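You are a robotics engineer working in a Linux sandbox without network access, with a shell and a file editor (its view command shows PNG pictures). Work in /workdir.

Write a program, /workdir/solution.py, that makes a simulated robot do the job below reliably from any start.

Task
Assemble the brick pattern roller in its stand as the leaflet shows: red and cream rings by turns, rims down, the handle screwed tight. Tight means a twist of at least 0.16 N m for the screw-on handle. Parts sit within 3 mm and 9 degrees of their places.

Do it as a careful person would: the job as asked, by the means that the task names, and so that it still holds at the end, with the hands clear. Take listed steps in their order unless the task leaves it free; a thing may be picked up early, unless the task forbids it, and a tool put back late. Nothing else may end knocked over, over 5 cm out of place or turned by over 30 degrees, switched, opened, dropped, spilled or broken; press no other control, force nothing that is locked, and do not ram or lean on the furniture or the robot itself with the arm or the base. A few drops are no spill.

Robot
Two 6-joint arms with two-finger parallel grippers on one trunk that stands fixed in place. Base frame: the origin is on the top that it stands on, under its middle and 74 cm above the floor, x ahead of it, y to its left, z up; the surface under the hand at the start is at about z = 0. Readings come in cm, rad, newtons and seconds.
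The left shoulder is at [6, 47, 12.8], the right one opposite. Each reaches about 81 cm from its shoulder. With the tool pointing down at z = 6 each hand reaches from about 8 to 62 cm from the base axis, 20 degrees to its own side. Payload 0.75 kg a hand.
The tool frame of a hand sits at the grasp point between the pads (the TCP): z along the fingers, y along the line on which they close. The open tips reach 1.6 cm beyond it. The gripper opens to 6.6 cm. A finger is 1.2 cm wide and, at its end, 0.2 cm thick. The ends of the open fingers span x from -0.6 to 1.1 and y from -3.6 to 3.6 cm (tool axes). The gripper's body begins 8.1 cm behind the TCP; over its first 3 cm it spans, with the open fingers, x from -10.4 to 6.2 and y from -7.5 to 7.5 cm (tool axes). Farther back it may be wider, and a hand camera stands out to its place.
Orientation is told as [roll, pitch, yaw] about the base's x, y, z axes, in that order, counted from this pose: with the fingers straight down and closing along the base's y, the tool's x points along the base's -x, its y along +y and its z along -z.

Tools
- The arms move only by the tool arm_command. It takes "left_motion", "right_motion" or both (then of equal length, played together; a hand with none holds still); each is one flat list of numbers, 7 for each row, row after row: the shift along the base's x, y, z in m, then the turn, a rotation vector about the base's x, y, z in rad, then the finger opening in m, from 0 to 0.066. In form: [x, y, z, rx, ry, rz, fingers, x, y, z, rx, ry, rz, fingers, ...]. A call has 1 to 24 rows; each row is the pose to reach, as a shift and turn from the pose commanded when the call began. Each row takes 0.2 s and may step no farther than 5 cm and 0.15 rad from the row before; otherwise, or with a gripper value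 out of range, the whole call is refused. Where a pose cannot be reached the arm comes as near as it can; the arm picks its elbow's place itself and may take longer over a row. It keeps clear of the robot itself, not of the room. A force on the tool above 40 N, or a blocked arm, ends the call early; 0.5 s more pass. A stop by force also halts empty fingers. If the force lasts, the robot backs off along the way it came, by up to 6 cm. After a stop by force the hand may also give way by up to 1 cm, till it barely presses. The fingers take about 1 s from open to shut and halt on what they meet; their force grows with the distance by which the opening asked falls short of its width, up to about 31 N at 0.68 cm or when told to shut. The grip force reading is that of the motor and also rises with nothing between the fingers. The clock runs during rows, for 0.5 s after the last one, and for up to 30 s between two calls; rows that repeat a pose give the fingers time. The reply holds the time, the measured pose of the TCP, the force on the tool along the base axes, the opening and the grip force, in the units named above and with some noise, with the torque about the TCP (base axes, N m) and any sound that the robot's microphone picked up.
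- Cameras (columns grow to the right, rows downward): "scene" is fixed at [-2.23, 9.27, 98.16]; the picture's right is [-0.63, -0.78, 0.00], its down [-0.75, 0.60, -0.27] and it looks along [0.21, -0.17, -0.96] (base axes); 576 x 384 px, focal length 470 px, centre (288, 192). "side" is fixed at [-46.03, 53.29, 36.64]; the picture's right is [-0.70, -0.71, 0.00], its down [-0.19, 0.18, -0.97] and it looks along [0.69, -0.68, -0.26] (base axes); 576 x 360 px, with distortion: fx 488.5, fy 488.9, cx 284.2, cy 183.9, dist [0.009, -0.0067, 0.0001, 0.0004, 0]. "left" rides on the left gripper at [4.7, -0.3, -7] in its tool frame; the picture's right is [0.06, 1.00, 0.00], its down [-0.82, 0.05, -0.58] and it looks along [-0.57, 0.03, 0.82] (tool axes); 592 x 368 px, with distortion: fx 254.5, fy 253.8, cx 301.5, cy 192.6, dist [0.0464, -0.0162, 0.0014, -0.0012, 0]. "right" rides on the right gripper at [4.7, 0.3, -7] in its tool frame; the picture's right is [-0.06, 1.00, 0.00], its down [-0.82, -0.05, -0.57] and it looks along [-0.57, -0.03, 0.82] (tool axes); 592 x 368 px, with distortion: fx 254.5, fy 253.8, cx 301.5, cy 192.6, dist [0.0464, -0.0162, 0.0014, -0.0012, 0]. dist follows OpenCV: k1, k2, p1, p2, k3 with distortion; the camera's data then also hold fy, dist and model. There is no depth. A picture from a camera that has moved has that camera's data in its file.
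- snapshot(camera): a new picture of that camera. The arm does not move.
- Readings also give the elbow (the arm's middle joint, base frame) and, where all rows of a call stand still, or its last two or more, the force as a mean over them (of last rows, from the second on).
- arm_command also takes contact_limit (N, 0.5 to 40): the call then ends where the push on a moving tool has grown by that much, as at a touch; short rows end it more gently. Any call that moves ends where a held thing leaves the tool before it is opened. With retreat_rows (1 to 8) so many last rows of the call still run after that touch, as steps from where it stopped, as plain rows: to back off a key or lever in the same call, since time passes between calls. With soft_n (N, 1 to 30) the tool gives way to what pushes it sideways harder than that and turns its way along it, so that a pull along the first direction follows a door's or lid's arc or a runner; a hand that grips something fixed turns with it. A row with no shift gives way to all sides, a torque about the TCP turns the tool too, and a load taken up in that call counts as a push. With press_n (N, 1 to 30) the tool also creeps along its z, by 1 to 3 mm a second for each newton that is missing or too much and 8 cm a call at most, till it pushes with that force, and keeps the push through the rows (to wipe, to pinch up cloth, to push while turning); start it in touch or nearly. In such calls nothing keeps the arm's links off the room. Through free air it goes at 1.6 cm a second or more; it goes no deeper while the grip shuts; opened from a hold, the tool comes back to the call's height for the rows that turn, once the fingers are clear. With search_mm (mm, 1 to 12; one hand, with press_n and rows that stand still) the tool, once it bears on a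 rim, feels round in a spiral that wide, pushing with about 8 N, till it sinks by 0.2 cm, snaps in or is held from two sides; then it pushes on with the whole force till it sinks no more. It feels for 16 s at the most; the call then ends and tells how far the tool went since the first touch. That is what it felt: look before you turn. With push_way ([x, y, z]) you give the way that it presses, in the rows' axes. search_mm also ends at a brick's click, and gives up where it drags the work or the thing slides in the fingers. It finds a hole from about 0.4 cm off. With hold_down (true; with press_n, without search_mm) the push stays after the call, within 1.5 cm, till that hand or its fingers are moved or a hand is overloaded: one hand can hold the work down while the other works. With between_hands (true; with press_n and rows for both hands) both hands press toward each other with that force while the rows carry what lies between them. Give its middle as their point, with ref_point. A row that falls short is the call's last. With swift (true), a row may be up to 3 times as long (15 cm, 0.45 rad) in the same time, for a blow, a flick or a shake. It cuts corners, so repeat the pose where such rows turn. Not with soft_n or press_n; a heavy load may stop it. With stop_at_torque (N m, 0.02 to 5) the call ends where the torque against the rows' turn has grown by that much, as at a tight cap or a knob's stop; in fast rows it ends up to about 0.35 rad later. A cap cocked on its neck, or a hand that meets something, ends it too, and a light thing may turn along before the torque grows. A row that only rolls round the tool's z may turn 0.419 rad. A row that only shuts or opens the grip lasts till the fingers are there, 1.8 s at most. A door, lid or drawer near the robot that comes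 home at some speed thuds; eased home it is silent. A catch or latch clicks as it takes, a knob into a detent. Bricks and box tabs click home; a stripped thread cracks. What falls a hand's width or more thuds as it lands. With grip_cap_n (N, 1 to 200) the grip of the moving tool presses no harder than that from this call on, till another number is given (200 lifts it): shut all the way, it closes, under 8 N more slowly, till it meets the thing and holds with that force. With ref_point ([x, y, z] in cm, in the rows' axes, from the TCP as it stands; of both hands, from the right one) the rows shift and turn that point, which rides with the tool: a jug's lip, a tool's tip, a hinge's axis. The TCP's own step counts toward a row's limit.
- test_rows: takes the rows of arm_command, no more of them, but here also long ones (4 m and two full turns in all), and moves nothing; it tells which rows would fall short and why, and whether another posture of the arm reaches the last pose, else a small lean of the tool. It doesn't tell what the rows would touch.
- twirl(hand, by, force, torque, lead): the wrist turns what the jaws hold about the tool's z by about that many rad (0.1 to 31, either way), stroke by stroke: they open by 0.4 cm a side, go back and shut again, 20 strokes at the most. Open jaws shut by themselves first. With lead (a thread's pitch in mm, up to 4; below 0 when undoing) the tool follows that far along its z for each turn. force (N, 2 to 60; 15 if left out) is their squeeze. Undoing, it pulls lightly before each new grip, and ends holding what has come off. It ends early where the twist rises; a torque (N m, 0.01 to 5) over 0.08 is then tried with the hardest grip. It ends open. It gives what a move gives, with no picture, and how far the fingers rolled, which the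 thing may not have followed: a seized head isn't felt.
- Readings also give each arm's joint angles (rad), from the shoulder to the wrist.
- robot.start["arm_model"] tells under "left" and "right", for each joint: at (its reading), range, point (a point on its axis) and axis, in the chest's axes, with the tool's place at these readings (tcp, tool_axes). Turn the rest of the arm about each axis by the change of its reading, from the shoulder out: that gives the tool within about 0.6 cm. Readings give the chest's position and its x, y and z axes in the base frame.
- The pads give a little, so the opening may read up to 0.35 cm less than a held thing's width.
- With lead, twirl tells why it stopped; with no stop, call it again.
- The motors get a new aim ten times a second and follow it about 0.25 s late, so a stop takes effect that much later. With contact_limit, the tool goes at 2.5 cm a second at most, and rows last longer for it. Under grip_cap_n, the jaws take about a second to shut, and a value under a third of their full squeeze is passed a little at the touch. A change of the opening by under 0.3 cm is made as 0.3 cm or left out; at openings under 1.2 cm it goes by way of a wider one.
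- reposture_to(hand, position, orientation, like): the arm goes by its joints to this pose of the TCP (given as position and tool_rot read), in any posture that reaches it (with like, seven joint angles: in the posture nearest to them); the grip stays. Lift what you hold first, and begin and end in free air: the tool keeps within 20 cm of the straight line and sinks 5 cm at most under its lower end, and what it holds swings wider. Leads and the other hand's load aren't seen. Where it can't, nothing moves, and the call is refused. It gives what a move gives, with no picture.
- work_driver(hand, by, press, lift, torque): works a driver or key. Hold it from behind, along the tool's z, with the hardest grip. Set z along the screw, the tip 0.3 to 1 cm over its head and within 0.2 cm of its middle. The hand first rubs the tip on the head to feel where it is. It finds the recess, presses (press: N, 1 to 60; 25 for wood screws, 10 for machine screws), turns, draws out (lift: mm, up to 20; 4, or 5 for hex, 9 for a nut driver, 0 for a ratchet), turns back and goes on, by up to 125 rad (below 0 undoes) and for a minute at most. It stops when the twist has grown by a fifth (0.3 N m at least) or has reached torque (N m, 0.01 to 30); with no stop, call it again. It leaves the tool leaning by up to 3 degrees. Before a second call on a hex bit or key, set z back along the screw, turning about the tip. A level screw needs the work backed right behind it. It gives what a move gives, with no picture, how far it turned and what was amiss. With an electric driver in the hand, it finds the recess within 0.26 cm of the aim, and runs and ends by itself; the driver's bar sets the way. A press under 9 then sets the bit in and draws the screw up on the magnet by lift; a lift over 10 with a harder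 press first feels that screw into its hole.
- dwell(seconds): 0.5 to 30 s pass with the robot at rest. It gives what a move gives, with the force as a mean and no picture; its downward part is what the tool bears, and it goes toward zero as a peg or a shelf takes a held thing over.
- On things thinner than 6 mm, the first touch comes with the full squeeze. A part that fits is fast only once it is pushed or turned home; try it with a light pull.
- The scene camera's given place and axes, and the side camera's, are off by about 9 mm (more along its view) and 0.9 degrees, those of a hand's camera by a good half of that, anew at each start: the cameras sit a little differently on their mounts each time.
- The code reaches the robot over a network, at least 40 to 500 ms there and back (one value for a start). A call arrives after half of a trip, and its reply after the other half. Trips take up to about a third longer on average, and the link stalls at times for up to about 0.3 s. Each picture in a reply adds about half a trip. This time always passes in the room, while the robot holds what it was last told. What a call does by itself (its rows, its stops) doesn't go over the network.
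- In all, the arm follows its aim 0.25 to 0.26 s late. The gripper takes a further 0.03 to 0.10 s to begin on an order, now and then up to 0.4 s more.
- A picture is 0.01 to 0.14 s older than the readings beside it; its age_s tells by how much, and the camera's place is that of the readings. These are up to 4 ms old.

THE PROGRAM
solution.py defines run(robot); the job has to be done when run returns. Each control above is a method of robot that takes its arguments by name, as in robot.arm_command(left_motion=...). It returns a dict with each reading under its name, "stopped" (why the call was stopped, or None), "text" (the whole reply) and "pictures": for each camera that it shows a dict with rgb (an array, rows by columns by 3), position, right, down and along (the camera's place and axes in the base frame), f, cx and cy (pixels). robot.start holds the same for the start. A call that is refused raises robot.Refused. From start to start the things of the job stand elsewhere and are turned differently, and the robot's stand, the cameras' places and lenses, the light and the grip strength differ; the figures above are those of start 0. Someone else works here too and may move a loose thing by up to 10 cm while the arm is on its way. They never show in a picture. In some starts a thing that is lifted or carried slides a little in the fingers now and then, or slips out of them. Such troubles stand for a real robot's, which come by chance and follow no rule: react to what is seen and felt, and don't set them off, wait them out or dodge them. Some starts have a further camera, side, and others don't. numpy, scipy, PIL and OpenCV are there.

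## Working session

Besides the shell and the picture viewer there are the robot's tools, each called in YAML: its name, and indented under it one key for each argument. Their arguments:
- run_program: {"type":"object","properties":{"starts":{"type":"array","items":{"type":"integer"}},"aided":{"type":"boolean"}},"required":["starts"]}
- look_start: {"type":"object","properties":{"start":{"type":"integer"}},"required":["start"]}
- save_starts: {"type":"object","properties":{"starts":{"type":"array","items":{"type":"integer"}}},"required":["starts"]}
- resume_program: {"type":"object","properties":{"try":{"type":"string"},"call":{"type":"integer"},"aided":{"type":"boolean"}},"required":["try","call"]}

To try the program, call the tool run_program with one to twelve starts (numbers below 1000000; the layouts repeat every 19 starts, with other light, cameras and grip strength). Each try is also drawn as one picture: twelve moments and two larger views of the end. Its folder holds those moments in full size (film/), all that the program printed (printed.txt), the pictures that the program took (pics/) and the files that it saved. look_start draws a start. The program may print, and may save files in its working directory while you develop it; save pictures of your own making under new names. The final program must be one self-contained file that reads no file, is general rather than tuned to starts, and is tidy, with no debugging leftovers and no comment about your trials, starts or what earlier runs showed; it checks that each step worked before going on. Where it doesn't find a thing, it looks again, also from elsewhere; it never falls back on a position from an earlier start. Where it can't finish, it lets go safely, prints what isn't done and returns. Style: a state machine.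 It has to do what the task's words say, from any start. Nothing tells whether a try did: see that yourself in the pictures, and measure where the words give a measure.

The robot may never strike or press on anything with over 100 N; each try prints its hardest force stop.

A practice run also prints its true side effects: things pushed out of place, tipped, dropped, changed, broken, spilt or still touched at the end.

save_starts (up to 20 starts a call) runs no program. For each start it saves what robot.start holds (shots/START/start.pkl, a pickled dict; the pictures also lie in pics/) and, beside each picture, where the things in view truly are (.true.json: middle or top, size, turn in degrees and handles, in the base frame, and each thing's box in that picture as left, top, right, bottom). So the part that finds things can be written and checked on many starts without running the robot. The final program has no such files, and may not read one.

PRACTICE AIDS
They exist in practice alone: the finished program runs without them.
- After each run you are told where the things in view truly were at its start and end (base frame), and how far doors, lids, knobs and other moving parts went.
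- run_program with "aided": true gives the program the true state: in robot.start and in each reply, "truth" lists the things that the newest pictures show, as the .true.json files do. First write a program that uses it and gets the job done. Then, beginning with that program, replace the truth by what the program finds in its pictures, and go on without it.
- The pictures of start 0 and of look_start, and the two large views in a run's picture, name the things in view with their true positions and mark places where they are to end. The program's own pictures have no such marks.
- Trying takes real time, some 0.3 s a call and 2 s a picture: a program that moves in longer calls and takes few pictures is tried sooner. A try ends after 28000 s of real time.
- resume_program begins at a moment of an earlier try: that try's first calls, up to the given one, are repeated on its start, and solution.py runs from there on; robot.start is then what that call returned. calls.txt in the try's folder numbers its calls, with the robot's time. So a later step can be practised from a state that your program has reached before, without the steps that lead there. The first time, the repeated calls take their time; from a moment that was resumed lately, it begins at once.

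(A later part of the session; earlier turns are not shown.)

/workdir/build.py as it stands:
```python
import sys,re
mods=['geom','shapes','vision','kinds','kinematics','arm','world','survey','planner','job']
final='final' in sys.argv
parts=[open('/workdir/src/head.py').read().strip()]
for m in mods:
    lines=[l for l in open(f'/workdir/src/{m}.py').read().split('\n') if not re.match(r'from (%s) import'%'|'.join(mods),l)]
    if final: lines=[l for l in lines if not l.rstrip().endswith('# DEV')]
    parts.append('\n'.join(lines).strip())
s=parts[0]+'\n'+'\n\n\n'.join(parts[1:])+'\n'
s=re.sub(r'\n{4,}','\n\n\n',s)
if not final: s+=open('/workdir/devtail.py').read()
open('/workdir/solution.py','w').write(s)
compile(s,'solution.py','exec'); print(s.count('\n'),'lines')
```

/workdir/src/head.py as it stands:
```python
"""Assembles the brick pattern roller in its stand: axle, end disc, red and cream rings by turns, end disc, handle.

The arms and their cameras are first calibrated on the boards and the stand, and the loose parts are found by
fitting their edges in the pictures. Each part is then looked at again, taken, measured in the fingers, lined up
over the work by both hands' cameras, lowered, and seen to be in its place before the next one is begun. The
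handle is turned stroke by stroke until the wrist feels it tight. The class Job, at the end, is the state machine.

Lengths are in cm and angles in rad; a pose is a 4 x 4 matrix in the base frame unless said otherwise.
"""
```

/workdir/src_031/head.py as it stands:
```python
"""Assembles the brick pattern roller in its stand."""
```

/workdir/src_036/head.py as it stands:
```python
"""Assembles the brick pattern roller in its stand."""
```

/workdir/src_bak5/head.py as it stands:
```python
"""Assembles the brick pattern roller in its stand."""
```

```bash
cd /workdir; cat src/survey.py src/world.py
```

```text
from world import *

WORK_AREA = (-7, 58, -46, 46)
LOOKING_FLOOR = 16.5
FLAT = (1.0, 1.0, 0.3, 0.02, 0.02, 0.15)


class Calibration:
    """Finds the arms' joint offsets and camera mounts from pictures of the fingers, the boards and the stand."""

    def __init__(self, world):
        self.arms, self.marks, self.sightings = world.arms, world.all(BOARD, STAND), []
        self.mounts, self.places = [arm.mount for arm in self.arms], np.array([t.pose for t in self.marks])
        arm_spread = [0.03, 0.015, 0.015, 0.07, 0.04, 0.07, 0.5, 0.5, 0.7, 0.012, 0.012, 0.012]
        self.spread = np.array(2 * arm_spread + len(self.marks) * [3, 3, 0.08, 0.002, 0.002, 0.1])
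        self.values = np.zeros(len(self.spread))

    def run(self, views):
        """Calibrate from views (arm, joint readings, picture), whose pictures get their true poses. False if
        they show too little."""
        for arm in self.arms:
            if not self.find_fingers(arm, [picture for owner, _, picture in views if owner is arm]):
                return False
        self.solve()
        for view in views:
            self.sight(*view, roughly=True)
            self.solve()
        for _ in range(2):
            del self.sightings[len(self.arms):]
            seen = [self.sight(*view) for view in views]
            self.solve()
        for arm, reading, picture in views:
            picture.pose = arm.chain.tool(reading + arm.offsets) @ arm.mount
        log('calibration', seen, np.round(self.errors, 1), self.values)  # DEV
        return all(sum(count for count, view in zip(seen, views) if view[0] is arm) >= 6 for arm in self.arms)

    def note(self, arm, reading, mark, seen, information, play):
        """Keep the pose of a mark (-1: the fingers) as the camera saw it; play is the camera's own (cm, rad)."""
        to_mark = adjoint(inv(seen))
        scatter = np.linalg.inv(information) + to_mark @ np.diag(np.repeat(play, 3) ** 2) @ to_mark.T
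        self.sightings.append((self.arms.index(arm), reading, mark, seen, np.linalg.cholesky(np.linalg.inv(scatter)).T))

    def find_fingers(self, arm, pictures):
        """The fingers are what stays dark in all of a camera's pictures."""
        if len(pictures) < 4:
            return False
        light = np.median([picture.tone.mean(2) for picture in pictures], 0)
        grey = 255 * ramp(light / np.median(light[:len(light) // 3]), 0.55, 0.85)
        silhouette, fingers = Picture(dict(pictures[0].data, rgb=np.dstack(3 * [grey]))), Fingers(arm.width)
        for picture in pictures + [silhouette]:
            picture.pose = arm.mount
        found = []
        for _ in range(4):
            guess = fingers.pattern.polish([silhouette], np.eye(4), (0.6, 0.6, 0.9, 0.003, 0.003, 0.003),
                                           (0.5, 0.4, 0.3, 0.2, 0.15, 0.12), 600)[0]
            found.append(fit([silhouette], fingers, guess, (0.3, 0.3, 0.3, 0.02, 0.02, 0.02)))
        tool, support, information = fit(pictures, fingers, max(found, key=lambda item: item[1])[0],
                                         (0.5, 0.5, 0.5, 0.05, 0.05, 0.05), reaches=(3, 2, 2))
        log('fingers', arm.side, [round(f[1], 2) for f in found], round(support, 2), tool[:3, 3])  # DEV
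        self.note(arm, arm.reading, -1, inv(arm.mount) @ tool, information, (0.01, 0.002))
        for picture in pictures:
            for hull in fingers.hulls():
                picture.block(carry(tool, hull), 3)
        return support > 0.55

    def sight(self, arm, reading, picture, roughly=False):
        """Note the marks that a picture shows, and tell how many they are."""
        picture.pose, before = arm.chain.tool(reading + arm.offsets) @ arm.mount, len(self.sightings)
        spread = np.repeat((0.4, 0.012), 3)
        if roughly:
            align(picture, self.marks, (1.2, 1.2, 1.0, 0.05, 0.05, 0.06))
        for index, mark in enumerate(self.marks):
            pose, support, information = fit([picture], mark.shape, mark.pose, spread, reaches=(8, 6, 4, 3, 2, 2))
            if support > 0.45:
                self.note(arm, reading, index, inv(picture.pose) @ pose, information - np.diag(0.98 / spread ** 2), (0.1, 0.003))
        return len(self.sightings) - before

    def solve(self):
        sides, readings, marks, seen, weights = (np.array(column) for column in zip(*self.sightings))

        def misfits(values):
            tools, mounts = np.zeros_like(seen), np.zeros_like(seen)
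            for k, arm in enumerate(self.arms):
                own = values[12 * k:12 * k + 12]
                tools[sides == k] = arm.chain.tool(readings[sides == k] + own[:6])
                mounts[sides == k] = nudge(self.mounts[k], own[6:])
            poses = np.where((marks < 0)[:, None, None], tools, nudge(self.places, values[24:].reshape(-1, 6))[marks])
            errors = (weights @ step_between(seen, inv(tools @ mounts) @ poses)[..., None])[..., 0]
            size = (errors ** 2).sum(1, keepdims=True) / 16 + 1e-9
            return np.r_[(errors * np.sqrt(np.log1p(size) / size)).ravel(), values / self.spread]

        result = least_squares(misfits, self.values, x_scale=self.spread, ftol=1e-4, max_nfev=30)
        self.values = result.x
        self.errors = norm(result.fun[:-len(self.values)].reshape(-1, 6))  # DEV
        for k, arm in enumerate(self.arms):
            arm.offsets, arm.mount = self.values[12 * k:12 * k + 6], nudge(self.mounts[k], self.values[12 * k + 6:12 * k + 12])
        for mark, pose in zip(self.marks, nudge(self.places, self.values[24:].reshape(-1, 6))):
            mark.pose = pose


def align(picture, marks, spread):
    """Correct a picture's pose so that the marks lie where it shows them."""
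    pattern = Pattern(*[mark.kind.pattern.placed(inv(picture.pose) @ mark.pose) for mark in marks])
    tries = [pattern.polish([picture], picture.pose, spread, (2.5, 2, 1.5, 1.1, 0.8, 0.6, 0.4, 0.3), 500) for _ in range(2)]
    moved = max(tries, key=lambda found: found[1])[0]
    picture.pose = picture.pose @ inv(moved) @ picture.pose


def lying(heading, tilt=QUARTER + 0.09, height=1.75):
    """The pose of the axle or the handle when it lies or leans, with the middle of its wood over the origin."""
    return frame(height * UP, about_z(heading) @ about_y(tilt)) @ frame(-2.5 * UP)


def resting(kind):
    """The ways in which a loose part may be at rest over the origin, each as a list of poses."""
    ways = [[np.eye(4)]]
    if kind not in WASHERS:
        ways.append([lying(heading) for heading in np.arange(32) * np.pi / 16])
    if kind is AXLE:
        ways.append([lying(heading, tilt, 2.5) for tilt in (0.55, 0.7, 0.85, 1.0) for heading in np.arange(-3, 4) * 0.15])
    return ways


def nearest(pictures, thing, count=4):
    """The few pictures that show a thing best; none in which it is far off or mostly hidden."""
    points = carry(thing.pose, thing.shape.points[::5])
    shown = [p.free[p.index(p.project(carry(inv(p.pose), points)))].mean() / apart(p.pose, thing.pose) for p in pictures]
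    return [pictures[k] for k in np.argsort(shown)[::-1][:count] if shown[k] > 0.018]


class Survey:
    """Finds the things in pictures."""

    def __init__(self, world):
        self.world = world

    def search(self, pictures, kind, poses, gap, count, spread, others=()):
        """The likeliest poses of a kind among many, refined, as (merit, pose), best first."""
        found = []
        for pose in peaks(poses, kind.pattern.score(pictures, poses, gap), count, max(2.5, 0.5 * kind.radius)):
            pose, score = kind.pattern.polish(pictures, pose, spread, gap * np.array([1, 0.7, 0.5, 0.4]), 150)
            found.append((score, pose))
        return sorted(found, key=lambda item: -item[0])

    def plates(self, pictures, kind, count, taken=()):
        """Up to count boards or stands that the pictures show, apart from some things already taken."""
        step, yaws = (2.0, np.arange(18) * 0.175) if kind is BOARD else (1.5, np.arange(6) * 0.262)
        found, things = [], []
        for score, pose in self.search(pictures, kind, places(WORK_AREA, step, [0], yaws), 0.8 * step, 5, (1, 1, 0, 0, 0, 0.1)):
            pose, support, _ = fit(pictures, kind.shape, pose, (1, 1, 0.01, 0.001, 0.001, 0.1))
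            found.append((score + support, pose))
        log(kind.name, [(round(m, 2), p[:2, 3]) for m, p in found])  # DEV
        for merit, pose in sorted(found, key=lambda item: -item[0]):
            if merit > 0.6 and all(apart(pose, t.pose) > 12 for t in things + list(taken)):
                things.append(Thing(kind, pose))
        return things[:count]

    def furniture(self, pictures):
        """Start the world anew with both boards, the stand and the leaflet. False if one is missing."""
        boards = self.plates(pictures, BOARD, 2)
        things = boards + self.plates(pictures, STAND, 1, boards)
        if len(things) < 3:
            return False
        self.world.things = things + self.world.all(LEAFLET)
        return self.leaflet(pictures)

    def leaflet(self, pictures):
        beyond = max(t.pose[0, 3] for t in self.world.all(BOARD)) + 8
        poses = places((beyond, beyond + 30, -35, 35), 1.0, [0], np.arange(-5, 6) * 0.05) @ LEAFLET_ON_TABLE
        found = []
        for score, pose in self.search(pictures, LEAFLET, poses, 1.1, 4, (0.7, 0.5, 0.3, 0.01, 0.02, 0.01)):
            pose, support, _ = fit(pictures, LEAFLET.shape, pose, (1, 0.5, 0.5, 0.02, 0.03, 0.02))
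            found.append((score + support + LEAFLET.pattern.score(pictures, pose[None], 3.0)[0], pose))
        log('leaflet', [(round(m, 2), p[:3, 3]) for m, p in found])  # DEV
        if found:
            self.world.things = [t for t in self.world.things if t.kind is not LEAFLET]
            self.world.things.append(Thing(LEAFLET, max(found, key=lambda item: item[0])[1]))
        return bool(found)

    def holder(self, pictures):
        """Find the block that is fixed on one of the boards."""
        poses = [board.pose @ upright(0, 0, 0, turn) @ HOLDER_ON_BOARD for board in self.world.all(BOARD) for turn in (0, np.pi)]
        fits = [fit(pictures, HOLDER.shape, pose, (0.2, 0.2, 0.1, 0.005, 0.005, 0.02)) for pose in poses]
        log('holder', [round(f[1], 2) for f in fits])  # DEV
        self.world.things = [t for t in self.world.things if t.kind is not HOLDER]
        self.world.things.append(Thing(HOLDER, max(fits, key=lambda found: found[1])[0]))

    def coloured(self, pictures, kind, poses):
        """Those of the poses at which the pictures mostly have the colour of a kind, and no known thing is."""
        inner, vote = carry(poses, [(1.5, 0, kind.height) if kind in WASHERS else (0, 0, 3.0)])[:, 0], 0
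        for picture in pictures:
            at = picture.index(picture.project(carry(inv(picture.pose), inner)))
            vote = vote + picture.free[at] * (picture.suits(at, int(kind.pattern.rows[0, 8])) - 0.35)
        middles = carry(poses[vote > 0], [(0, 0, kind.height / 2 + 0.3)])[:, 0]
        return poses[vote > 0][self.world.distance(middles, tuple(self.world.all(BOARD))) > 0]

    def refine(self, pictures, thing, spread, tries=8):
        """Fit a part, whatever its turn about its axis. Gives how well the pictures bear it out (0 to 2)."""
        others = self.world.screens(thing)
        pose = best_fit(pictures, thing.shape, thing.pose, np.r_[spread, 0.3], others, tries)[0]
        turned = [fit(pictures, thing.shape, pose @ upright(0, 0, 0, turn), (0.1, 0.1, 0.1, 0.02, 0.02, 0.2), others, (3, 2, 2))
                  for turn in np.arange(-3, 3) * QUARTER / 6]
        pose = max(turned, key=lambda found: found[1])[0]
        turn = upright(0, 0, 0, yaw_of(inv(thing.pose) @ pose))
        thing.pose, support, _ = fit(pictures, thing.shape, thing.pose @ turn, np.r_[np.full(3, max(spread[:3])), spread[3:], 0.5],
                                     others, (3, 2, 2), pose)
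        thing.support = support  # DEV
        return thing.kind.merit(support, pictures, thing.pose, others)

    def confirm(self, picture, thing):
        """Fit a part in a near picture, where it is thought to be or else round there. Gives the merit."""
        guess, found = thing.pose, []
        for spread, tries in (((0.3, 0.3, 0.3, 0.04, 0.04), 8), ((0.7, 0.7, 0.5, 0.08, 0.08), 36)):
            thing.pose = guess
            found.append((self.refine([picture], thing, spread, tries), thing.pose))
            if found[-1][0] > 1.25:
                break
        merit, thing.pose = max(found, key=lambda item: item[0])
        return merit

    def guesses(self, pictures, kind, count):
        """Rough poses in which the pictures may show parts of a kind."""
        spots = places(WORK_AREA, 0.8, [0], [0])
        spots[:, 2, 3] = self.world.ground(spots[:, :3, 3])
        poses = [holder.pose @ frame(HOLDER_FLOOR * UP) for holder in self.world.all(HOLDER) if kind is AXLE]
        for way in resting(kind):
            likely = np.vstack([self.coloured(pictures, kind, spots @ pose) for pose in way])
            poses += [pose for _, pose in self.search(pictures, kind, likely, 0.7, count, (0.4, 0.4, 0.4, 0.08, 0.08, 0))]
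        return poses

    def candidates(self, pictures, kind, count):
        """Likely parts of a kind, each with its merit. That is less for one that isn't upright, seems to hang in
        the air or to be sunk in, or shows in one picture only."""
        spread, tries = ((0.3, 0.3, 0.3, 0.12, 0.12), 6) if kind in WASHERS else ((0.5, 0.5, 1.0, 0.12, 0.12), 14)
        for thing in (Thing(kind, pose) for pose in self.guesses(pictures, kind, count + 3)):
            best = nearest(pictures, thing)
            if best:
                merit, points = self.refine(best, thing, spread, tries), carry(thing.pose, thing.shape.points)
                gap = abs((points[:, 2] - self.world.ground(points)).min())
                thing.raw = merit, gap, len(best)  # DEV
                yield merit - 0.2 * ramp(tilt_of(thing.pose), 0.1, 0.3) - 0.3 * ramp(gap, 0.4, 1.2) - 0.15 * (len(best) == 1), thing

    def vacant(self, thing):
        """Whether no known part is where a thing is."""
        core = carry(thing.pose, np.outer(np.linspace(0.2, 0.8, 5) * thing.kind.height, UP))
        return all(t.shape.distance(carry(inv(t.pose), core)).min() > 0.3 for t in self.world.all(AXLE, HANDLE, *WASHERS))

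    def parts(self, pictures, kinds):
        """Add to the world the parts of the listed kinds that the pictures show. Gives the missing kinds."""
        found = [item for kind in dict.fromkeys(kinds) for item in self.candidates(pictures, kind, kinds.count(kind))]
        self.found = found  # DEV
        missing = list(kinds)
        for merit, thing in sorted(found, key=lambda item: -item[0] - 0.2 * (item[1].kind is AXLE)):
            ok = 0  # DEV
            if thing.kind in missing and merit > 0.8 and self.vacant(thing):
                missing.remove(thing.kind)
                self.world.things.append(thing)
                ok = 1  # DEV
            if merit > 0.7: log('  part', '*' * ok, thing.kind.name, '%.2f %.2f' % (merit, thing.support), np.round(thing.pose[:3, 3], 1), round(np.degrees(tilt_of(thing.pose))))  # DEV
        return missing
from arm import *

MAST = Shape([(ROUND, [(0, 0), (5.5, 0), (5.5, 60), (0, 60)])], 5)
SHOULDER_BASE = Shape([(ROUND, [(0, 0), (11.5, 0), (11.5, 2), (8, 2), (8, 17), (0, 17)])], 5)
WALL_BEHIND_LEAFLET = 20.0
PARKED = np.array([0.25, -0.75, 2.0, 0.0, 1.5, 0.25])

# A way for an arm: how much room it lacks (cm, 0 or less), whether it will do, and its postures.
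Way = namedtuple("Way", "margin passable postures")


class Thing:
    def __init__(self, kind, pose):
        self.kind, self.pose, self.shape = kind, pose, kind.shape


def peaks(poses, scores, count, distance):
    """The best few poses that lie a distance apart from each other."""
    scores, found = scores.copy(), []
    while len(found) < count and len(scores) and scores.max() > 0.1:
        found.append(poses[scores.argmax()])
        scores[apart(poses, found[-1]) < distance] = 0
    return found


def places(region, step, heights, yaws):
    """Upright poses all over a region (x from, x to, y from, y to)."""
    return upright(*combinations(np.arange(*region[:2], step), np.arange(*region[2:], step), heights, yaws))


class World:
    """What is known of the things on the table, and how much room they leave for the arms."""

    def __init__(self, arms):
        self.arms, self.things = arms, []

    def all(self, *kinds):
        return [thing for thing in self.things if thing.kind in kinds]

    def one(self, kind):
        return next(iter(self.all(kind)), None)

    def screens(self, but):
        """The shapes and poses of the other things near one, which may hide it."""
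        return [(t.shape, t.pose) for t in self.things
                if t is not but and t.kind is not BOARD and apart(t.pose, but.pose) < 14 + t.kind.radius]

    def ground(self, points):
        """Height of the flat surface (table, board or the stand's plate) under points."""
        height = np.zeros(points.shape[:-1])
        for thing in self.all(BOARD, STAND):
            top = thing.shape.solids[0][3] + 0.02
            local = carry(inv(thing.pose), points.reshape(-1, 3)) * (1, 1, 0) + (0, 0, top / 2)
            height[(thing.shape.distance(local) < 0).reshape(height.shape)] = top
        return height

    def distance(self, points, ignore=()):
        """How far points are from the table, the wall, the robot's fixed parts and the things."""
        flat = points.reshape(-1, 3)
        result = flat[:, 2].copy()
        solids = [(t.shape, t.pose) for t in self.things if t not in ignore] + [(MAST, np.eye(4))]
        solids += [(SHOULDER_BASE, frame(arm.chain.shoulder * (1, 1, 0))) for arm in self.arms]
        for shape, pose in solids:
            local = carry(inv(pose), flat)
            near = np.all((local > shape.low - 7) & (local < shape.high + 7), axis=1)
            result[near] = np.minimum(result[near], shape.distance(local[near]))
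        for leaflet in self.all(LEAFLET):
            depth = carry(LEAFLET_ON_TABLE @ inv(leaflet.pose), flat)[:, 0]
            result = np.minimum(result, WALL_BEHIND_LEAFLET - depth)
        return result.reshape(points.shape[:-1])

    def gaps(self, arm, postures, opening, ignore=(), other=None, floor=0.0):
        """The room round each of an arm's spheres. other: postures of the other arm, if not its present one."""
        middles, radii = arm.spheres(postures, opening)
        room = np.minimum(self.distance(middles, ignore + (arm.load,)), middles[..., 2] - floor)
        elbow = arm.chain.links(postures)[0]
        for share in (0.3, 0.55):
            upper = arm.chain.shoulder + share * (elbow - arm.chain.shoulder)
            room[..., :-3] = np.minimum(room, norm(middles - upper[..., None, :]) - 6)[..., :-3]
        mate = self.mate(arm)
        for posture in [mate.posture] if other is None else other:
            for middle, radius in zip(*mate.spheres(posture, OPEN)):
                if radius > 0.5:
                    room = np.minimum(room, norm(middles - middle) - radius - 1.5)
        return room - radii

    def mate(self, arm):
        return self.arms[1 - self.arms.index(arm)]

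    def rate(self, arm, poses, opening, **surroundings):
        """For tool poses: the postures that reach them, and what speaks against them (inf: won't do)."""
        postures, reach = arm.chain.solve(poses)
        slack, bend = arm.chain.slack(postures - arm.offsets), postures[..., 4]
        able = (slack > 0) & (reach > 0.7)
        cost = np.where(able, ramp(slack, 0.15, 0) + 2 * (ramp(slack, 0.04, 0) + ramp(reach, 3, 0.7) + ramp(bend, 0.6, 0.2))
                        + 0.3 * np.abs(postures[..., 3]) + 0.1 * np.abs(postures[..., 5]), np.inf)
        for posture in arm.shunned:
            cost += ramp(np.abs(postures - posture).max(-1), 0.45, 0.15)
        if able.any():
            gaps = self.gaps(arm, postures[able], opening, **surroundings)
            cost[able] += np.where(gaps.min(-1) > 0, (ramp(gaps, 1.5, 0) ** 2).sum(-1), np.inf)
        return postures, cost

    def viewpoint(self, arm, target, wish, round_by=0.0, **surroundings):
        """A posture in which the arm's camera looks at a point, near to a wish for the hand's lean sideways,
        lean forward, roll (rad) and distance (cm). round_by takes the hand round the point, away from the trunk.
        None if there is no such posture."""
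        change = np.array(combinations((-0.5, -0.25, 0, 0.25, 0.5), (-0.4, -0.2, 0, 0.2, 0.4, 0.6),
                                       (-1.0, -0.5, 0, 0.5, 1.0), (-3, 0, 4, 8, 14)))
        side, lean, roll, distance = change + np.array(wish)[:, None]
        heading = np.arctan2(*(target - arm.chain.shoulder)[1::-1]) - round_by * np.sign(arm.chain.shoulder[1])
        axes = about_z(heading) @ about(0, side) @ about_y(-lean) @ about_z(roll) @ DOWNWARD
        sight = arm.mount[:3, 3] + distance[:, None] * (arm.mount[:3, :3] @ unit((0, -0.22, 1)))
        postures, cost = self.rate(arm, frame(target - (axes @ sight[..., None])[..., 0], axes), OPEN, **surroundings)
        cost += ((change.T / (0.25, 0.25, 0.5, 5)) ** 2).sum(1)
        return postures[cost.argmin()] if np.isfinite(cost.min()) else None

    def way(self, arm, start, goal, floor):
        """The lowest way between two postures that is clear, or else the least cramped one."""
        best = None
        for height in (0, 8, 12, 16, 20, 25, 30, 36):
            ends = []
            for end in (start, goal):
                tool = arm.chain.tool(end)
                ends.append([end] + (arm.line(raised(tool, height - tool[2, 3]), end) if height > tool[2, 3] + 1 else []))
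            path = np.vstack([ends[0], np.linspace(ends[0][-1], ends[1][-1], 30), ends[1][::-1]])
            room, slack = self.room(arm, path, floor), arm.chain.slack(path - arm.offsets)
            margin = (room - np.minimum(2.5, np.minimum(room[0], room[-1]) - 0.2)).min()
            margin = min(margin, 30 * (slack.min() - min(0, slack[0], slack[-1]) + 0.02), 0)
            if best is None or margin > best.margin + 0.05:
                best = Way(margin, margin == 0 or room.min() > -0.3, ends[0][1:] + ends[1][::-1])
            if margin == 0:
                break
        log('travel', arm.side, 'height', height, 'margin %.2f' % best.margin, best.passable, goal)  # DEV
        return best

    def travel(self, arm, goal, floor=0.0):
        """Take the arm, with what it holds, to a posture: directly or, if that is cramped, by way of its parking place."""
        legs = [self.way(arm, arm.posture, goal, floor)]
        if legs[0].margin < -0.5:
            detour = [self.way(arm, arm.posture, PARKED, floor), self.way(arm, PARKED, goal, floor)]
            legs = detour if min(leg.margin for leg in detour) > legs[0].margin + 0.5 else legs
        done = all(leg.passable for leg in legs)
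        for leg in legs:
            done = done and arm.follow(leg.postures)
            arm.leads = LEADS.copy()
        arm.shunned += [goal] * (not done)
        return done

    def room(self, arm, postures, floor):
        """The room round each sphere of an arm and of its load."""
        room = self.gaps(arm, postures, arm.width, floor=floor)
        if arm.load is None:
            return room
        kind = arm.load.kind
        core = np.outer(np.linspace(0, kind.height, 8), UP)
        return np.hstack([room, self.distance(carry(arm.chain.tool(postures) @ arm.hold, core), (arm.load,)) - kind.radius])
```

```bash
cd /workdir; echo "037_start2002/ck120.pkl none" > resume.txt; ls runs/037_start2002/ck*.pkl | tr '\n' ' '; python build.py; grep STATE runs/037_start2002/log.txt | head -30
```

```text
runs/037_start2002/ck000.pkl runs/037_start2002/ck045.pkl runs/037_start2002/ck054.pkl runs/037_start2002/ck056.pkl runs/037_start2002/ck074.pkl runs/037_start2002/ck082.pkl runs/037_start2002/ck083.pkl runs/037_start2002/ck093.pkl runs/037_start2002/ck095.pkl runs/037_start2002/ck107.pkl runs/037_start2002/ck118.pkl runs/037_start2002/ck120.pkl runs/037_start2002/ck130.pkl runs/037_start2002/ck132.pkl runs/037_start2002/ck140.pkl runs/037_start2002/ck151.pkl runs/037_start2002/ck153.pkl runs/037_start2002/ck164.pkl runs/037_start2002/ck167.pkl runs/037_start2002/ck183.pkl runs/037_start2002/ck193.pkl runs/037_start2002/ck195.pkl runs/037_start2002/ck205.pkl runs/037_start2002/ck207.pkl runs/037_start2002/ck217.pkl runs/037_start2002/ck226.pkl runs/037_start2002/ck228.pkl runs/037_start2002/ck238.pkl runs/037_start2002/ck241.pkl runs/037_start2002/ck251.pkl runs/037_start2002/ck259.pkl runs/037_start2002/ck261.pkl runs/037_start2002/ck272.pkl runs/037_start2002/ck276.pkl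 runs/037_start2002/ck278.pkl runs/037_start2002/ck288.pkl runs/037_start2002/ck291.pkl runs/037_start2002/ck301.pkl runs/037_start2002/ck308.pkl runs/037_start2002/ck310.pkl runs/037_start2002/ck320.pkl runs/037_start2002/ck322.pkl runs/037_start2002/ck330.pkl runs/037_start2002/ck336.pkl runs/037_start2002/ck338.pkl runs/037_start2002/ck348.pkl runs/037_start2002/ck350.pkl runs/037_start2002/ck364.pkl runs/037_start2002/ck374.pkl runs/037_start2002/ck376.pkl runs/037_start2002/ck384.pkl runs/037_start2002/ck592.pkl runs/037_start2002/ck594.pkl 2001 lines
0 STATE get_bearings call 0 done 0
70 STATE choose call 45 done 0
70 STATE pick call 45 done 0
109 STATE carry call 54 done 0
117 STATE insert call 56 done 0
134 STATE lower call 74 done 0
141 STATE check call 82 done 0
141 STATE choose call 83 done 1
141 STATE pick call 83 done 1
156 STATE carry call 93 done 1
163 STATE insert call 95 done 1
174 STATE lower call 107 done 1
185 STATE check call 118 done 1
186 STATE choose call 120 done 2
186 STATE pick call 120 done 2
204 STATE carry call 130 done 2
212 STATE insert call 132 done 2
218 STATE lower call 140 done 2
229 STATE check call 151 done 2
230 STATE choose call 153 done 3
230 STATE pick call 153 done 3
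251 STATE carry call 164 done 3
264 STATE insert call 167 done 3
279 STATE lower call 183 done 3
289 STATE check call 193 done 3
290 STATE choose call 195 done 4
290 STATE pick call 195 done 4
307 STATE carry call 205 done 4
315 STATE insert call 207 done 4
323 STATE lower call 217 done 4
```

resume_program:
  try: "037_start2002"
  call: 120
  aided: true

```text
start 2002: the program ran to its end; ended at 300 s after 59 calls; force stops 0; side effects: none; picture: runs/038_start2002/film.png
truly, at the start (base frame, cm): roller stand middle [22.2, 3.0, 2.5], turned -83.0 degrees; roller axle middle [37.1, -24.8, 8.1], turned 13.0 degrees; end disc middle [16.5, -14.0, 1.3], turned -90.0 degrees; red pattern ring middle [12.8, 26.6, 1.4], turned -137.0 degrees; cream pattern ring middle [25.4, 19.1, 1.4], turned -122.0 degrees; red pattern ring middle [16.0, 17.0, 1.4], turned -90.0 degrees; cream pattern ring middle [37.9, 31.1, 1.1], turned -84.0 degrees; red pattern ring middle [23.0, 29.2, 1.4], turned -34.0 degrees; cream pattern ring middle [33.0, 17.0, 1.4], turned -90.0 degrees; end disc middle [30.5, -14.0, 1.3], turned -90.0 degrees; screw-on handle middle [16.5, -23.0, 3.6], turned -90.0 degrees; ring parts board middle [24.5, 21.5, 0.4], turned -90.0 degrees; axle parts board middle [24.5, -18.5, 1.9], turned -90.0 degrees; roller leaflet middle [52.1, -2.4, 13.3], turned -90.0 degrees
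truly, at the end (base frame, cm): roller stand middle [22.2, 3.0, 2.5], turned -83.0 degrees; roller axle middle [22.2, 3.0, 9.1], turned 96.0 degrees; end disc middle [16.5, -14.0, 1.3], turned -90.0 degrees; red pattern ring middle [12.8, 26.6, 1.4], turned -137.0 degrees; cream pattern ring middle [25.4, 19.1, 1.4], turned -122.0 degrees; red pattern ring middle [16.0, 17.0, 1.4], turned -90.0 degrees; cream pattern ring middle [37.9, 31.1, 1.1], turned -85.0 degrees; red pattern ring middle [23.2, 29.1, 1.4], turned -33.0 degrees; cream pattern ring middle [33.0, 17.0, 1.4], turned -90.0 degrees; end disc middle [22.2, 3.0, 7.7], turned -84.0 degrees; screw-on handle middle [16.5, -23.0, 3.6], turned -90.0 degrees; ring parts board middle [24.5, 21.5, 0.4], turned -90.0 degrees; axle parts board middle [24.5, -18.5, 1.9], turned -90.0 degrees; sealed plaster tub middle [53.5, 61.5, 6.4], turned -75.0 degrees; grey trial tile middle [56.0, -36.5, 0.4], turned -99.0 degrees; red trial tile middle [56.0, -53.5, 0.4], turned -84.0 degrees
```

```bash
cd /workdir; grep -v -E '^[0-9]+   (truth|part)|travel' runs/038_start2002/log.txt | cut -c1-330 | head -70; ls runs/038_start2002/*.jpg
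```

```text
186 tipping plans [inf, inf, inf]
186 plan red ring inf left lean 45 [22.566 29.285  0.759] [ 1.559 -0.729  2.948 -1.056  0.778  1.716]
192     miss right [ -5.  -0. -10.   6.   4.  -7.] lead [ -3. -23.  -6.  -0.   1.   5.]
194   TEXT arm_command left hand out of reach, approached as far as the arm can: row 4 (row 4: the arm would meet the robot's body; short by 0.7 cm and 0.017 rad)
194 TROUBLE the way to the red ring is blocked -> look_round
196     miss left [ 1. -9.  1. -3. -3.  3.] lead [ -2. -24. -17.   6.   5.  -3.]
196 board [(1.5, ([ 24.4  , -18.484])), (1.33, ([23.955, 21.494])), (0.53, ([ 24.534, -26.718])), (0.56, ([ 24.296, -10.215])), (0.5, ([ 17.015, -18.499]))]
196 stand [(1.2, ([21.797,  2.789])), (0.67, ([34.597,  5.68 ])), (0.67, ([22.341, -2.686])), (0.48, ([25.761,  3.192])), (0.39, ([ 43.975, -18.32 ]))]
196 leaflet [(2.35, ([49.769, -2.139, 13.256])), (1.13, ([49.77 , 12.177, 13.153])), (1.03, ([ 49.645, -13.552,  13.615])), (0.71, ([69.057,  6.793, 13.321]))]
201     miss left [-1.  3.  0.  2. -7. -1.] lead [  2.  -3. -17.   6.  -4.  -3.]
204     miss left [-4.  1.  2. -2. -2. -4.] lead [  2.  -3. -17.  -2.   5.   5.]
207     miss left [-3.  4. -1.  1.  1. -1.] lead [ -2. -24.  -0.   6.  -4.  -3.]
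209     miss left [ 0.  3.  1.  1. -4. -5.] lead [  2.  -3. -17.   6.   5.  -3.]
210     miss left [-1.  4.  1. -5. -3. -1.] lead [  2.  -3. -17.  -2.  -4.   5.]
214     miss left [ -1.   1.   6.  -1. -10.   0.] lead [ -2. -24.  -0.   6.  -4.  -3.]
217     miss left [ -8.   5.   2.   5.   1. -11.] lead [  2. -24.  -0.  -2.  -4.   5.]
220     miss left [-2. -3.  8. -4. -7.  2.] lead [ -2.  -3. -17.  -2.   5.  -3.]
224     miss left [-0.  5. -6. -2.  3. -4.] lead [ -2.  -3. -17.   6.   5.   5.]
228     miss left [-1.  4.  1.  1. -1. -1.] lead [ -2. -24.  -0.  -2.  -4.  -3.]
231     miss right [-2.  1. -2. -1.  2. -2.] lead [  2.  -3. -17.  -2.  -4.  -3.]
234     miss right [ 2. -0. -0.  3.  1. -1.] lead [ -2.  -3. -17.   6.   5.  -3.]
238     miss right [-1. -3. -1.  1.  2. -3.] lead [ -2. -24.  -0.  -2.  -4.   5.]
240     miss right [ 6. -1.  3. -4.  4.  5.] lead [  2.  -3. -17.  -2.   5.   5.]
242     miss right [-1. -1.  2.  8. -1. -3.] lead [  2.  -3. -17.   6.  -4.  -3.]
244     miss right [ 0.  2. -7. -1.  7.  1.] lead [  2. -24.  -0.   6.  -4.   5.]
247     miss right [-3.  1. -5.  4. 10. -5.] lead [  2. -24.  -0.  -2.  -4.  -3.]
250     miss right [ 2. -1.  1. -0.  2.  3.] lead [ -2.  -3. -17.   6.   5.   5.]
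254     miss right [-0.  3. -6. -2.  7.  2.] lead [  2.  -3. -17.  -2.   5.  -3.]
259     miss right [-1. -2. -3.  6.  2.  1.] lead [ -2. -24.  -0.   6.  -4.   5.]
259 leaflet [(2.38, ([49.896, -2.082, 13.667])), (1.33, ([49.465, 12.192, 13.827])), (1.18, ([ 49.448, -13.6  ,  14.008])), (0.94, ([ 49.904, -29.867,  13.525]))]
259 holder [0.39, 0.16, 0.18, 0.13]
259 plan red ring 3.4 left lean 20 [22.548 29.334  0.86 ] [ 0.54  -0.175  2.295  0.291  1.155 -2.017]
278     miss left [-5.  0.  1.  3. -9. -7.] lead [ 2. -3. -0.  6. -4. -3.]
278 look red ring 1.24 0.62 [ 0.308  0.092  0.146 -0.051  0.005  0.027]
278   pic 1 pick
280     miss left [-4. -0.  1. -2. -5. -3.] lead [-2. -3. -0.  6. -4. -3.]
280   settle 0 [ 0.158  0.043 -0.024 -0.004  0.003  0.   ]
280 look red ring 1.29 0.68 [-0.004 -0.034 -0.067 -0.007 -0.014 -0.009]
280   pic 2 pick
281     miss left [-9.  1. -1.  5. -4. -5.] lead [ 2. -3. -1.  7. -1. -1.]
281   settle 0 [ 0.194  0.151 -0.085 -0.009 -0.001 -0.006]
281 at grasp [ 0.194  0.151 -0.085 -0.009 -0.001 -0.006]
284 gripped 4.45
285     miss left [  2.  -1.  -1.  -0. -10.  -0.] lead [  9. -24. -17.  -2.   5.   5.]
285   pic 3 hand
287     miss left [ 3. -3.  1. -5. -1.  7.] lead [ 8. -3. -0.  4.  2.  3.]
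290     miss left [-5.  1.  0.  3. -3. -9.] lead [  0. -23. -16.  -2.  11.   5.]
290 plan red ring inf left lean 45 [22.828 29.204  0.94 ] [ 1.453 -0.787  2.957 -1.025  0.695  1.604]
297   TEXT arm_command left hand out of reach, approached as far as the arm can: row 1 (row 1: the arm would meet the robot's body; short by 0.5 cm and 0.087 rad)
297 TROUBLE the way to the red ring is blocked -> look_round
300     miss left [-10.  -7.   8.   9.  -3. -15.] lead [ -2. -24. -17.   6.   5.  -3.]
300 real time 160 cpu 15 mem 227
runs/038_start2002/o001_pick.jpg
runs/038_start2002/o002_pick.jpg
runs/038_start2002/o003_hand.jpg
```

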